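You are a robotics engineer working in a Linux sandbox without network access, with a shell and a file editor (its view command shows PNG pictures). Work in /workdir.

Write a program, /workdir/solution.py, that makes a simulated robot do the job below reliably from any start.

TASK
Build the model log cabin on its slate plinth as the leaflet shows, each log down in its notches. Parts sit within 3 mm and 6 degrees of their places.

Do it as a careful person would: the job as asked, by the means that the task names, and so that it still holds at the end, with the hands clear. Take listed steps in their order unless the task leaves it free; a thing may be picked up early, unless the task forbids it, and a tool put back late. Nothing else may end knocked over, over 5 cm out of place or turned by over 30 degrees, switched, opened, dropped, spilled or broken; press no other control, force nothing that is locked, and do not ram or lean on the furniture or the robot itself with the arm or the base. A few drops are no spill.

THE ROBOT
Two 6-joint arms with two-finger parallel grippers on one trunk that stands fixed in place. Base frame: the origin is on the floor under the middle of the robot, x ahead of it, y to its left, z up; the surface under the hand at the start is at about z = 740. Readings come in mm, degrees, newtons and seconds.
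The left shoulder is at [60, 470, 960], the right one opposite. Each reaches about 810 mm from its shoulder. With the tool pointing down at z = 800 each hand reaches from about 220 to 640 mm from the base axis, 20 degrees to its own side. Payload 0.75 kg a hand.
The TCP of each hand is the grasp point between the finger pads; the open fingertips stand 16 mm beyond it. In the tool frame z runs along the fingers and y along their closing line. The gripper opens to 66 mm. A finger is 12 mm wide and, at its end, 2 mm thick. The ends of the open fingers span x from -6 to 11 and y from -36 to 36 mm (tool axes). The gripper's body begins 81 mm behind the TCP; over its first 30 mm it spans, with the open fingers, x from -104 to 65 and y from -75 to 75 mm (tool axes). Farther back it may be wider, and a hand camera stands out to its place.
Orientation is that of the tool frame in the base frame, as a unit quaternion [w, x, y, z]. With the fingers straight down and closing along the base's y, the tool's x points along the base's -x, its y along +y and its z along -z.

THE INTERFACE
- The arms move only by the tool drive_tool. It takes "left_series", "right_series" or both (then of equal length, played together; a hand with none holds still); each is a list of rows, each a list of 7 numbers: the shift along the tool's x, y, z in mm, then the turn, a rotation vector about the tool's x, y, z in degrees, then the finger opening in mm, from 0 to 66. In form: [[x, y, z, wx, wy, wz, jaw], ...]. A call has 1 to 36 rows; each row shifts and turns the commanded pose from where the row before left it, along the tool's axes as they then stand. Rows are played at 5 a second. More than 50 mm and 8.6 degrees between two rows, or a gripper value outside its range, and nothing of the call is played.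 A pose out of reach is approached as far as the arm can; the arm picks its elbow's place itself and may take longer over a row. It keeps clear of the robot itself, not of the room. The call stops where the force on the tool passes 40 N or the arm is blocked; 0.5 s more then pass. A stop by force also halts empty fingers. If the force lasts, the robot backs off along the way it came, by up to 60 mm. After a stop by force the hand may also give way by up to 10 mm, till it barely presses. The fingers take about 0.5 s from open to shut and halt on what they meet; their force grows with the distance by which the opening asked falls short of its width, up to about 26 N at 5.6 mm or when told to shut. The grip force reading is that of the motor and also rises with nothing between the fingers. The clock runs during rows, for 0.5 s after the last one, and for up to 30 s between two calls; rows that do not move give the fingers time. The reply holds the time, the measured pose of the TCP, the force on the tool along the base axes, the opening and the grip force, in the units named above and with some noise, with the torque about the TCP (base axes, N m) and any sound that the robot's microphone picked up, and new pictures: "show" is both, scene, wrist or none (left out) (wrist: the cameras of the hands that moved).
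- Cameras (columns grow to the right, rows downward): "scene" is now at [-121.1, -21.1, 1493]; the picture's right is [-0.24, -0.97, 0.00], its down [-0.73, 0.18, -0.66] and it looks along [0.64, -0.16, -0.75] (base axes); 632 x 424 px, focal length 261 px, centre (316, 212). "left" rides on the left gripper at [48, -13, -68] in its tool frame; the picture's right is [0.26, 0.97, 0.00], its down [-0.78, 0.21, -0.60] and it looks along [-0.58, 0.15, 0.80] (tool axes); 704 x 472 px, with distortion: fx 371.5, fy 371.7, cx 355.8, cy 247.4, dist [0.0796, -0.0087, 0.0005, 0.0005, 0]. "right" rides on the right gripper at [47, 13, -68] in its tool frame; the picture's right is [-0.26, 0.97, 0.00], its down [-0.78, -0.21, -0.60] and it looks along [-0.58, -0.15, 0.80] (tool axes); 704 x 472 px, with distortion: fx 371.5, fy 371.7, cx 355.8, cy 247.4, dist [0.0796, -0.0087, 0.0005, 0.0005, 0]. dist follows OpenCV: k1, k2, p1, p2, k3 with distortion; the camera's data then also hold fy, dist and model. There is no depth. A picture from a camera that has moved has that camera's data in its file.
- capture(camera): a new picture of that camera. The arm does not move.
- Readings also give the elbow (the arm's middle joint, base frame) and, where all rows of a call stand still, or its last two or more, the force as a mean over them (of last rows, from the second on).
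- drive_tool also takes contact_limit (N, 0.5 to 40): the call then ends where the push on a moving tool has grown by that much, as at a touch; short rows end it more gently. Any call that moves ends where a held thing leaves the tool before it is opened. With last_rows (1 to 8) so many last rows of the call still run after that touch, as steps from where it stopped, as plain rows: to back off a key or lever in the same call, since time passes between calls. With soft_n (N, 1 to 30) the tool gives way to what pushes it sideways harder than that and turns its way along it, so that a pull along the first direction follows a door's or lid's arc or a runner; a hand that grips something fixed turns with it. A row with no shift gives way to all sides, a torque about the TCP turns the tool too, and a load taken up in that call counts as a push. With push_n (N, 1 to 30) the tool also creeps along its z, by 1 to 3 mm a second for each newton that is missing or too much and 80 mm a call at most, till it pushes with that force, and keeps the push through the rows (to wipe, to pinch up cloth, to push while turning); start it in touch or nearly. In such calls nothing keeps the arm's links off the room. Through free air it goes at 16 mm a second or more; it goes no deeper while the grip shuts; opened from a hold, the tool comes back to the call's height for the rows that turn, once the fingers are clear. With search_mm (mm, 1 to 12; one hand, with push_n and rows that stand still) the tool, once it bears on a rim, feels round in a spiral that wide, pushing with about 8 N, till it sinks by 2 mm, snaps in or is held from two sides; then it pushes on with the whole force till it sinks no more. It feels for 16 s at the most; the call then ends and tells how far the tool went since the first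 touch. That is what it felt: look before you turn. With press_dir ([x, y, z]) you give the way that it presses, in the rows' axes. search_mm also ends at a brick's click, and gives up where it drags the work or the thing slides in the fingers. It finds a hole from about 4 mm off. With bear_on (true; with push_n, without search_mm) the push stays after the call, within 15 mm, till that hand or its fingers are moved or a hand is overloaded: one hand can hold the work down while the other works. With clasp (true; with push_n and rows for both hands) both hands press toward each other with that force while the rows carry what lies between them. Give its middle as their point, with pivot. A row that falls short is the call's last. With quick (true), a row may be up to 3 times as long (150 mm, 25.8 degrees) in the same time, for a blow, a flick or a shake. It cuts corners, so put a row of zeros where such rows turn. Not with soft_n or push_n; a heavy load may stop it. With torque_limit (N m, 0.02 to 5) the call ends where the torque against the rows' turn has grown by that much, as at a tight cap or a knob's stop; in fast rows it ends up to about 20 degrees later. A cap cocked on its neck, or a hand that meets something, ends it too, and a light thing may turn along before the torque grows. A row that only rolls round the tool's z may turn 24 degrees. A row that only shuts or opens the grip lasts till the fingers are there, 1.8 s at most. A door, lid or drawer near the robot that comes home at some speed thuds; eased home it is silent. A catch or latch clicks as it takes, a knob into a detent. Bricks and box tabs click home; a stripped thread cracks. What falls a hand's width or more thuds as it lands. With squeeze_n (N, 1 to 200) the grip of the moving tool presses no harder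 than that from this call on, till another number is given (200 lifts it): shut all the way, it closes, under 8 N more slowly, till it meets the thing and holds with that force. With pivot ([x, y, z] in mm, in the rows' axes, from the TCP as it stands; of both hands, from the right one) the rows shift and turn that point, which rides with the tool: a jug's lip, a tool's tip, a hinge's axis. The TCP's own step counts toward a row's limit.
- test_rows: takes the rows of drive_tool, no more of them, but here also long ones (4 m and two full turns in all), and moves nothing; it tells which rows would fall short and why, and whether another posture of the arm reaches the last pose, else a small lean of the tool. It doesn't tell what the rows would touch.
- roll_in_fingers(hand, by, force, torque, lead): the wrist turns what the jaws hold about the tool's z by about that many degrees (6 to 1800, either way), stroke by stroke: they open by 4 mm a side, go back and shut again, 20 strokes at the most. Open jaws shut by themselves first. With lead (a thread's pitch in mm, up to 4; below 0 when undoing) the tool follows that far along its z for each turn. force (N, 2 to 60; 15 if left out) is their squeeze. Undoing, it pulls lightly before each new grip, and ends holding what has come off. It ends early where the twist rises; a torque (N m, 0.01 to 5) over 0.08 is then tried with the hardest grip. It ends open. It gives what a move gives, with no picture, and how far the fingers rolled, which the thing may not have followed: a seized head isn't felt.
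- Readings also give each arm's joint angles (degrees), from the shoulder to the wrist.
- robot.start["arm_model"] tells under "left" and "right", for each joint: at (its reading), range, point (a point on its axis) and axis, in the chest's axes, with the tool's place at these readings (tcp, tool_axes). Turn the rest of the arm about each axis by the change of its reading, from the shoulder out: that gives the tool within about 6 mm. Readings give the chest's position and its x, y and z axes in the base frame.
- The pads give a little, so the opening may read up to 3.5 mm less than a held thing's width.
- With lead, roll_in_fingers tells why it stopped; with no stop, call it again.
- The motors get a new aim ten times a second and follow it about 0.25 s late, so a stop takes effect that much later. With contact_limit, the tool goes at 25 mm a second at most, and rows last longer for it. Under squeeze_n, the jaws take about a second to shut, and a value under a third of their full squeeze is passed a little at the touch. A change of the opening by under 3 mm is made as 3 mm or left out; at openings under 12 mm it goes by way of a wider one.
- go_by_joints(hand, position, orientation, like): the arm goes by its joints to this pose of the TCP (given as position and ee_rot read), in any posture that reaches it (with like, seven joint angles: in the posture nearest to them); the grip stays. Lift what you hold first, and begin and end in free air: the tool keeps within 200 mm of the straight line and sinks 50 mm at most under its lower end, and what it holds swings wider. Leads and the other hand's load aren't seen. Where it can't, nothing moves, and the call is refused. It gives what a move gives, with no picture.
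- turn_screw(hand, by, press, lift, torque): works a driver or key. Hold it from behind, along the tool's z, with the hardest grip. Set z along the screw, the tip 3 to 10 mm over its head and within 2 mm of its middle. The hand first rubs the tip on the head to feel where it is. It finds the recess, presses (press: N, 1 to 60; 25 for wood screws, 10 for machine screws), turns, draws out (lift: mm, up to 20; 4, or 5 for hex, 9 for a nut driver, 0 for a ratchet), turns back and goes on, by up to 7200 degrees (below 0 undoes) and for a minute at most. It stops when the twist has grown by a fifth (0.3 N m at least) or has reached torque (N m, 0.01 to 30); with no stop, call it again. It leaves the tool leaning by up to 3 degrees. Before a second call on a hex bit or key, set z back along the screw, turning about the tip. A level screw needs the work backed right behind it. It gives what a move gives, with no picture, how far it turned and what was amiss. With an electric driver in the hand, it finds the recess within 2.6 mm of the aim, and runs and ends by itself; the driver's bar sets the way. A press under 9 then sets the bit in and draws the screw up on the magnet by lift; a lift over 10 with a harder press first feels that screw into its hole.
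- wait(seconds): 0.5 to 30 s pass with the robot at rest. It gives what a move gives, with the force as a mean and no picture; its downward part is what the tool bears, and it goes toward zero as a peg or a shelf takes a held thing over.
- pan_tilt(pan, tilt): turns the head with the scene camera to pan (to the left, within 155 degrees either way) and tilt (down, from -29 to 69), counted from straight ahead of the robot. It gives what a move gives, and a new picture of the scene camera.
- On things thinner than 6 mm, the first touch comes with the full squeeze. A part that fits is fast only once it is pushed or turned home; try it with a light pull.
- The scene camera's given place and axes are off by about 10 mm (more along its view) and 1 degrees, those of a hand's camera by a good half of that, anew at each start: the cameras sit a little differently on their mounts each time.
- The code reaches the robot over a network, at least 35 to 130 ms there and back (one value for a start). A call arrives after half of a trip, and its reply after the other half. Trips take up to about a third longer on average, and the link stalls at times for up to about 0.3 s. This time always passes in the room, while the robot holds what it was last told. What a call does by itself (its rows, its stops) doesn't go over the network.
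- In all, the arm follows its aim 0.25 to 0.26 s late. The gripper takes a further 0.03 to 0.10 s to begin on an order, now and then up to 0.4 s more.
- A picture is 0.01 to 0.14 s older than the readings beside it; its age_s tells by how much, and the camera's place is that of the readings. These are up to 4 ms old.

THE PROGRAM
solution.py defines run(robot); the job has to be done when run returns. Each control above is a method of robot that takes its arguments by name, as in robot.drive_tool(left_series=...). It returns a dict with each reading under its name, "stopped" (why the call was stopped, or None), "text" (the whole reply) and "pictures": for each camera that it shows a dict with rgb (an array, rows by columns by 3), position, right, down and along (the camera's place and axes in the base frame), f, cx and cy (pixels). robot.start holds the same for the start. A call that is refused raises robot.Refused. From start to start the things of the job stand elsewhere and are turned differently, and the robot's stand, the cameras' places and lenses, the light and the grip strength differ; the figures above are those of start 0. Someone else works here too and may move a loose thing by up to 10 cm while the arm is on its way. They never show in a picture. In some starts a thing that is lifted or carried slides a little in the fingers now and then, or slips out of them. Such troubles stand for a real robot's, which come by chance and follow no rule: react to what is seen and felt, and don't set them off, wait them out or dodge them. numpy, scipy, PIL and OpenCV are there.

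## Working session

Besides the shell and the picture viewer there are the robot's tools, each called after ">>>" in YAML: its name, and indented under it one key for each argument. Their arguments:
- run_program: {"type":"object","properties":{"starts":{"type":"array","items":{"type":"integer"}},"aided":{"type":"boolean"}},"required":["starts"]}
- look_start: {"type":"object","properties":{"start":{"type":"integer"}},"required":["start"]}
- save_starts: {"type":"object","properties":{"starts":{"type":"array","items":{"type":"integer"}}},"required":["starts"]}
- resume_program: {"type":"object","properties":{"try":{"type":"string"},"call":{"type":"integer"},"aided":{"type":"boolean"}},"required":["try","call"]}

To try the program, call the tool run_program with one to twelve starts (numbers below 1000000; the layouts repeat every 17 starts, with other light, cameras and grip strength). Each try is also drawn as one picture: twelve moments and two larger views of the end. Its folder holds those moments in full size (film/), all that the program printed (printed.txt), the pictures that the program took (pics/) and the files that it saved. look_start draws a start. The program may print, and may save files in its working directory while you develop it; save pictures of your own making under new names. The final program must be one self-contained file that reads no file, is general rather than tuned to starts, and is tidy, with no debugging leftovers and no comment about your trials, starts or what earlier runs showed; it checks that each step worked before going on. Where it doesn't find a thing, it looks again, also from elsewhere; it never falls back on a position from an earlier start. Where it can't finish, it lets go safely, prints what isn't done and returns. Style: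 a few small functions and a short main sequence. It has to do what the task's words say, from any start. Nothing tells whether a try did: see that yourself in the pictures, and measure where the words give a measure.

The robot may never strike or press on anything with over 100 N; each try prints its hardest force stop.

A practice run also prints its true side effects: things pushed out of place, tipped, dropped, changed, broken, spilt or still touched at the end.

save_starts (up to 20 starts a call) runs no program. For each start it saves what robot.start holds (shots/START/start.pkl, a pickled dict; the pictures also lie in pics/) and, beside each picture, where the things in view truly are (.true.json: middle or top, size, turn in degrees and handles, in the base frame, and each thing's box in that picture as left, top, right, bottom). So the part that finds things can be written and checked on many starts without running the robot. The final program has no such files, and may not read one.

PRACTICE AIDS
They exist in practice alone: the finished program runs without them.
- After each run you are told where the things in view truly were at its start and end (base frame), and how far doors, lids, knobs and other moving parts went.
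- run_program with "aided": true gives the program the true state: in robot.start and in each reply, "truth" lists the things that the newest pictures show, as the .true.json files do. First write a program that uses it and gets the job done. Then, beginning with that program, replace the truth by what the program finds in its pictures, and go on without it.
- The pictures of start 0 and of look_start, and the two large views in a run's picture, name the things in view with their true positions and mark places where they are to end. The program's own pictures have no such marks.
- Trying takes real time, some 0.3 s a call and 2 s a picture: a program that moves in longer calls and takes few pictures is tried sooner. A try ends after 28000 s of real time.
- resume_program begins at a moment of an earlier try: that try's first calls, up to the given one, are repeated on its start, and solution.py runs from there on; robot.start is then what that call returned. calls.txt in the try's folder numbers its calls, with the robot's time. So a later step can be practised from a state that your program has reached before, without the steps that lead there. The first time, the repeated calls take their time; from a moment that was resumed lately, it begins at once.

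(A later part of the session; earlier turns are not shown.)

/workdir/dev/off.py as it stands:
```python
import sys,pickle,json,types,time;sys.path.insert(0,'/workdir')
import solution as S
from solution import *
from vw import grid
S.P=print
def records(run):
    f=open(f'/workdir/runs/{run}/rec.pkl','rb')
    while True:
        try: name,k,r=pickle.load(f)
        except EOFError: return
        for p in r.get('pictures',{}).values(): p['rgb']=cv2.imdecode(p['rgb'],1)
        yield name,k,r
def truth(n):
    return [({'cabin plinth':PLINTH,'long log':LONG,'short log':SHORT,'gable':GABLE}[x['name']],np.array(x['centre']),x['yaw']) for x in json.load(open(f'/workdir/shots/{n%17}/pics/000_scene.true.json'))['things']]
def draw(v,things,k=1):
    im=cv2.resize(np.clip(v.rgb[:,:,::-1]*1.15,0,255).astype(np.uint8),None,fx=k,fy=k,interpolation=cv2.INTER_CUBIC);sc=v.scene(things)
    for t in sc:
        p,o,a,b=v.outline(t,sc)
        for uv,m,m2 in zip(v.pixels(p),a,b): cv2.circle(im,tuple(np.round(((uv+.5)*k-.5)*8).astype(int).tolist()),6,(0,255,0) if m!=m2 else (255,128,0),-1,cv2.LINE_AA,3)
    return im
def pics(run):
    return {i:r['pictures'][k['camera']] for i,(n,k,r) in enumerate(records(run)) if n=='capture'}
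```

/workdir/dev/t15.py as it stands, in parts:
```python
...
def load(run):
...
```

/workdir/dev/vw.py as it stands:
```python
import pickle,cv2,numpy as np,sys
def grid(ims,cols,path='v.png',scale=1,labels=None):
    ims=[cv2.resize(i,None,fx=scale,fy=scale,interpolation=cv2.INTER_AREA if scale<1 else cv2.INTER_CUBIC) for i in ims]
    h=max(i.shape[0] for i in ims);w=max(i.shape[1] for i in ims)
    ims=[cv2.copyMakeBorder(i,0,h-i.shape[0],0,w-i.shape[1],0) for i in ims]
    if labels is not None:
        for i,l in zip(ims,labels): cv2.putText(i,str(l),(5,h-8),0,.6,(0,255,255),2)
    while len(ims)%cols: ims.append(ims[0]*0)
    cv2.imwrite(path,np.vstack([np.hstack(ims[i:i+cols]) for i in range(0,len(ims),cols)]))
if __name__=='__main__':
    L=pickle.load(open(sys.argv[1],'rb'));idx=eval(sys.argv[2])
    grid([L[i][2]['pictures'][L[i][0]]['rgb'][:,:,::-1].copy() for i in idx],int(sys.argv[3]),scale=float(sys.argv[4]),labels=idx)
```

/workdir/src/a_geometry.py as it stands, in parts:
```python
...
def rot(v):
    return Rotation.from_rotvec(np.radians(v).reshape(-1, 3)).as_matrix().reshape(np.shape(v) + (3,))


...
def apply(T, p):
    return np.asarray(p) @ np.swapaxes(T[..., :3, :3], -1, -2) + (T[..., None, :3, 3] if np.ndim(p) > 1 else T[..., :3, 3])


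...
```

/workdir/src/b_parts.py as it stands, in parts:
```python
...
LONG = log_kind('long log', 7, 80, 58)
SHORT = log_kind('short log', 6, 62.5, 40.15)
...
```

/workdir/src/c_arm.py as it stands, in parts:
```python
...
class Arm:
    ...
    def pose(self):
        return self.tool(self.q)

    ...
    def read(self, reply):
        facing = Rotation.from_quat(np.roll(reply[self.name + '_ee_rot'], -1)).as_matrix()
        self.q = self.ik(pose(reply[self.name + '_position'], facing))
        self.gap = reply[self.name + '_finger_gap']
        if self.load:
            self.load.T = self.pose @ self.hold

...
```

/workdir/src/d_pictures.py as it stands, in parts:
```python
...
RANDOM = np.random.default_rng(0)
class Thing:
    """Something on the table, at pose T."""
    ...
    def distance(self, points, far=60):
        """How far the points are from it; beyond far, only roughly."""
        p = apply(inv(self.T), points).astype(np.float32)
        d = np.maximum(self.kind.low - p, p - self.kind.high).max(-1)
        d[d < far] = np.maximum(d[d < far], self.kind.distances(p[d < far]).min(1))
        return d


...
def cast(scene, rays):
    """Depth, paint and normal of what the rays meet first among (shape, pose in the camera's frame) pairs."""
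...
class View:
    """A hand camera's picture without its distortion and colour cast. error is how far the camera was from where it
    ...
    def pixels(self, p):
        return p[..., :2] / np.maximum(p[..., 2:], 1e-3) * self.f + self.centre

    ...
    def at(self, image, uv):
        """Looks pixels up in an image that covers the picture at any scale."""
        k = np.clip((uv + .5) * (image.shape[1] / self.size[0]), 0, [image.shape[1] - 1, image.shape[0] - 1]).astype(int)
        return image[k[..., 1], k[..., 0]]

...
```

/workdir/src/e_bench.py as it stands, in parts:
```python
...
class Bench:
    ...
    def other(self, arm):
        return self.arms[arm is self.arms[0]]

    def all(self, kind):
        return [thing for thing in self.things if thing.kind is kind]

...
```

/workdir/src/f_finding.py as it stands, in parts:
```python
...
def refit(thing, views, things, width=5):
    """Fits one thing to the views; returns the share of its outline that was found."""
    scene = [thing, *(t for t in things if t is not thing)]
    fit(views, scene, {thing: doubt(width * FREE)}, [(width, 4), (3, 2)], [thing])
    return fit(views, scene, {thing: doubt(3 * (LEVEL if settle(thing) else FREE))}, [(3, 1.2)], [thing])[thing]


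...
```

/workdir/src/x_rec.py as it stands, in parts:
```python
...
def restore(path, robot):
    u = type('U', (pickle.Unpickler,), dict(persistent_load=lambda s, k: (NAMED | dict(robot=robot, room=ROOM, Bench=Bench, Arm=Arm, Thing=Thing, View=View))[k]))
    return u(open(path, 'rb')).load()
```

```bash
cd /workdir/dev; cat t15.py; cat >> off.py <<'EOF'
import glob,os
def rebuild(run,calls,at=None):
    """views at these calls from the checkpoints"""
    cps=sorted(int(f.split('_')[-1][:-4]) for f in glob.glob(f'/workdir/runs/{run}/bench_*.pkl'));B={};out={}
    f=open(f'/workdir/runs/{run}/rec.pkl','rb')
    for i in range(max(calls)+1):
        n,k,r=pickle.load(f)
        if i in calls and n=='capture':
            c=at or max([c for c in cps if c<i] or cps[:1])
            if c not in B: B[c]=restore(f'/workdir/runs/{run}/bench_{c}.pkl',None)
            b=B[c];[a.read(r) for a in b.arms];a=b.arms[k['camera']=='left'];p=r['pictures'][a.name];p['rgb']=cv2.imdecode(p['rgb'],1)
            out[i]=b,View(p,a,b.other(a))
    return out
EOF
cat > t23.py <<'EOF'
import sys;sys.path.insert(0,'/workdir/dev')
from off import *
def mottle(trials,views,things):
    """within-facet variance of log brightness over pixels near the notches shared by all trials"""
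    tot=np.zeros(len(trials));N=0
    for view in views:
        scene=view.scene(things+trials);k=trials[0].kind;rest=[v for t,v in scene.items() if t not in trials]
        for s in (1,-1):
            p=apply(scene[trials[0]][1],RANDOM.uniform(-1,1,(1200,3))*[16,9,9]+s*(k.high[0]-22)*X)
            p=p[(p[:,2]>20)&view.at(view.valid,view.pixels(p))]
            if len(p)<200: continue
            rays=p/p[:,2:];hits=[cast([scene[t]],rays) for t in trials]
            ok=np.max([h[0] for h in hits],0)<cast(rest,rays)[0]
            if ok.sum()<200: continue
            L=np.log(view.at(view.rgb,view.pixels(p[ok]))[:,0]+10);v=[]
            for h in hits:
                f=np.unique(h[2][ok]@[1,3.1,7.7],return_inverse=True)[1]
                v.append(np.mean((L-(np.bincount(f,L)/np.bincount(f))[f])**2))
            tot+=np.log(np.array(v)+1e-4)*ok.sum();N+=ok.sum()
    return tot/max(N,1)
def test(log,views,things):
    things=[t for t in things if t is not log];tr=[];sh=[]
    T=log.T@pose(R=min(rot(np.arange(0,360,5)[:,None]*X),key=lambda R:-(log.T[:3,:3]@R)[2,2]))
    for roll in log.kind.rests:
        t=Thing(log.kind,T@pose(R=roll));sh.append(refit(t,views,things,5));tr.append(t)
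    t0=time.time();m=mottle(tr,views,things)
    print(log.kind.name,log.T[:3,3].round(),'share',np.array(sh),'mottle',m-m[0],'z',np.array([t.T[2,3] for t in tr]),'%.2f'%(time.time()-t0))
    return tr
if __name__=='__main__':
    V=rebuild('016_start0',range(8,62),61);b=list(V.values())[0][0];views=[v for _,v in V.values()]
    for log in b.all(LONG)+b.all(SHORT):
        test(log,sorted(views, key=lambda view: norm(view.T[:3, 3] - log.middle))[:6],b.things)
    import re
    calls=[int(l.split()[-1]) for l in open('/workdir/runs/016_start0/out.txt') if l.startswith('  seen')]
    for i,(b,v) in rebuild('016_start0',calls).items():
        log=min(b.all(LONG)+b.all(SHORT),key=lambda t:t.distance(apply(v.tool,[[3,0,69]]))[0]);print(i,end=' ');test(log,[v],b.things)
EOF
export OMP_NUM_THREADS=1 OPENBLAS_NUM_THREADS=1; python t23.py
```

```text
from off import *
def load(run):
    recs=list(records(run));b=Bench(types.SimpleNamespace(start=recs[0][2]));A={a.name:a for a in b.arms};views=[];n=0
    for a in b.arms: a.balance=wood_balance([r['pictures'][a.name] for _,_,r in recs if a.name in r['pictures']][:3])
    for name,k,r in recs:
        if name=='drive_tool': [a.read(r) for a in b.arms]
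        if name=='capture':
            a=A[k['camera']];v=View(r['pictures'][a.name],a,b.other(a));n+=1
            if n in(2,4): fit_mount(v)
            if n>4: views.append(v)
    return b,views
if __name__=='__main__':
    b,views=load(sys.argv[1])
    v=views[0]
    spot_things(b,views[:1],[PLINTH])
    ims=[draw(v,b.things)]
    for p in (SLATE,LOG,WHITE):
        ims.append(cv2.cvtColor(cv2.resize(((v.likeness>>p&1)*255).astype(np.uint8),v.size),cv2.COLOR_GRAY2BGR))
    c=Canvas(v,ROOM[1:]);ims.append(cv2.cvtColor(cv2.resize(np.clip(c.depth/2,0,255).astype(np.uint8),v.size),cv2.COLOR_GRAY2BGR))
    grid(ims,3,scale=.8)Traceback (most recent call last):
  File "/workdir/dev/t23.py", line 30, in <module>
    V=rebuild('016_start0',range(8,62),61);b=list(V.values())[0][0];views=[v for _,v in V.values()]
  File "/workdir/dev/off.py", line 33, in rebuild
    b=B[c];[a.read(r) for a in b.arms];a=b.arms[k['camera']=='left'];p=r['pictures'][a.name];p['rgb']=cv2.imdecode(p['rgb'],1)
            ~~~~~~^^^
  File "/workdir/solution.py", line 362, in read
    facing = Rotation.from_quat(np.roll(reply[self.name + '_ee_rot'], -1)).as_matrix()
                                        ~~~~~^^^^^^^^^^^^^^^^^^^^^^^
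KeyError: 'right_ee_rot'
```

```bash
cd /workdir/dev; python - <<'EOF'
s=open('off.py').read()
s=s.replace("""        n,k,r=pickle.load(f)
        if i in calls""","""        n,k,r=pickle.load(f)
        if 'left_ee_rot' in r: last=r
        if i in calls""").replace("[a.read(r) for a in b.arms];a=b.arms[k['camera']","[a.read(last) for a in b.arms];a=b.arms[k['camera']")
open('off.py','w').write(s)
EOF
export OMP_NUM_THREADS=1 OPENBLAS_NUM_THREADS=1; python t23.py
```

```text
long log [328. 122. 759.] share [0.79 0.78 0.66 0.79] mottle [0.   0.28 0.39 0.31] z [758.65 759.09 760.69 759.09] 0.03
long log [273. 161. 759.] share [0.79 0.72 0.66 0.79] mottle [0.   0.14 0.36 0.29] z [758.65 759.09 759.15 759.09] 0.03
long log [482. 164. 759.] share [0.76 0.76 0.64 0.75] mottle [0.   0.02 0.11 0.08] z [758.65 759.1  761.84 761.27] 0.02
long log [377. 163. 759.] share [0.79 0.77 0.55 0.78] mottle [0.   0.39 0.47 0.36] z [758.65 759.09 759.15 759.09] 0.02
long log [480.  45. 759.] share [0.74 0.67 0.72 0.7 ] mottle [0.   0.24 0.66 0.29] z [758.65 759.09 759.15 759.09] 0.02
long log [534. 165. 759.] share [0.71 0.71 0.69 0.72] mottle [0.   0.17 0.58 0.26] z [758.65 757.93 757.65 756.87] 0.02
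long log [430. 163. 759.] share [0.78 0.77 0.61 0.77] mottle [0.   0.42 0.43 0.43] z [758.65 760.79 763.07 761.72] 0.02
short log [ 337. -433.  759.] share [0.75 0.75 0.62 0.76] mottle [0.   0.38 0.52 0.42] z [758.65 759.09 759.15 759.09] 0.02
short log [ 284. -432.  759.] share [0.78 0.78 0.71 0.75] mottle [0.   0.28 0.36 0.36] z [758.65 759.09 759.15 759.09] 0.02
short log [ 389. -435.  759.] share [0.78 0.78 0.6  0.78] mottle [0.   0.28 0.33 0.37] z [758.65 759.09 761.41 759.09] 0.01
short log [ 493. -439.  759.] share [0.73 0.73 0.66 0.72] mottle [0.   0.44 0.52 0.45] z [758.65 759.09 759.15 759.09] 0.02
short log [ 441. -438.  759.] share [0.75 0.75 0.62 0.74] mottle [0.   0.28 0.38 0.37] z [758.65 759.09 759.15 760.76] 0.02
short log [ 545. -441.  759.] share [0.7  0.71 0.71 0.71] mottle [0.   0.44 0.73 0.29] z [758.65 756.99 757.08 757.17] 0.03
64 short log [ 441. -438.  759.] share [0.8  0.79 0.67 0.79] mottle [0.   0.84 0.82 0.95] z [758.65 759.09 764.62 759.09] 0.01
126 short log [ 389. -435.  759.] share [0.8  0.79 0.67 0.8 ] mottle [0.   0.67 0.74 0.79] z [758.65 761.02 764.45 759.09] 0.01
185 long log [328. 122. 759.] share [0.73 0.72 0.68 0.71] mottle [0.   1.12 1.23 1.09] z [758.65 759.09 761.89 759.09] 0.01
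188 long log [273. 161. 759.] share [0.72 0.72 0.68 0.7 ] mottle [0.   0.73 0.92 0.81] z [758.65 759.09 762.03 759.09] 0.01
250 long log [377. 163. 759.] share [0.76 0.74 0.67 0.72] mottle [0.   0.98 1.17 0.98] z [756.82 759.09 759.15 759.09] 0.01
316 short log [ 493. -439.  759.] share [0.79 0.78 0.65 0.78] mottle [0.   0.72 0.76 0.73] z [758.65 759.09 763.27 759.09] 0.01
371 short log [ 545. -441.  759.] share [0.8  0.8  0.65 0.79] mottle [0.   0.71 0.71 0.57] z [758.65 759.09 763.92 760.09] 0.01
431 long log [328. 119. 760.] share [0.76 0.78 0.65 0.75] mottle [0.   0.86 0.82 0.7 ] z [758.65 758.5  762.71 759.09] 0.00
494 long log [430. 163. 759.] share [0.79 0.79 0.7  0.79] mottle [0.   1.3  1.17 1.22] z [758.65 759.09 764.34 759.09] 0.00
569 long log [330. 121. 756.] share [0.76 0.76 0.66 0.71] mottle [0.   0.75 0.8  0.78] z [756.94 757.99 759.15 759.09] 0.01
640 short log [ 337. -433.  759.] share [0.8  0.8  0.67 0.8 ] mottle [0.   0.32 0.5  0.25] z [758.65 762.13 765.33 759.09] 0.01
696 short log [ 284. -432.  759.] share [0.81 0.79 0.67 0.8 ] mottle [0.   0.44 0.64 0.53] z [758.65 762.04 765.43 759.09] 0.01
748 long log [482. 164. 759.] share [0.79 0.79 0.7  0.78] mottle [0.   0.96 1.15 1.08] z [758.65 760.61 764.8  759.09] 0.00
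869 long log [509. 174. 759.] share [0.79 0.79 0.63 0.76] mottle [0.   0.62 0.71 0.66] z [758.65 759.09 761.53 759.09] 0.01
```

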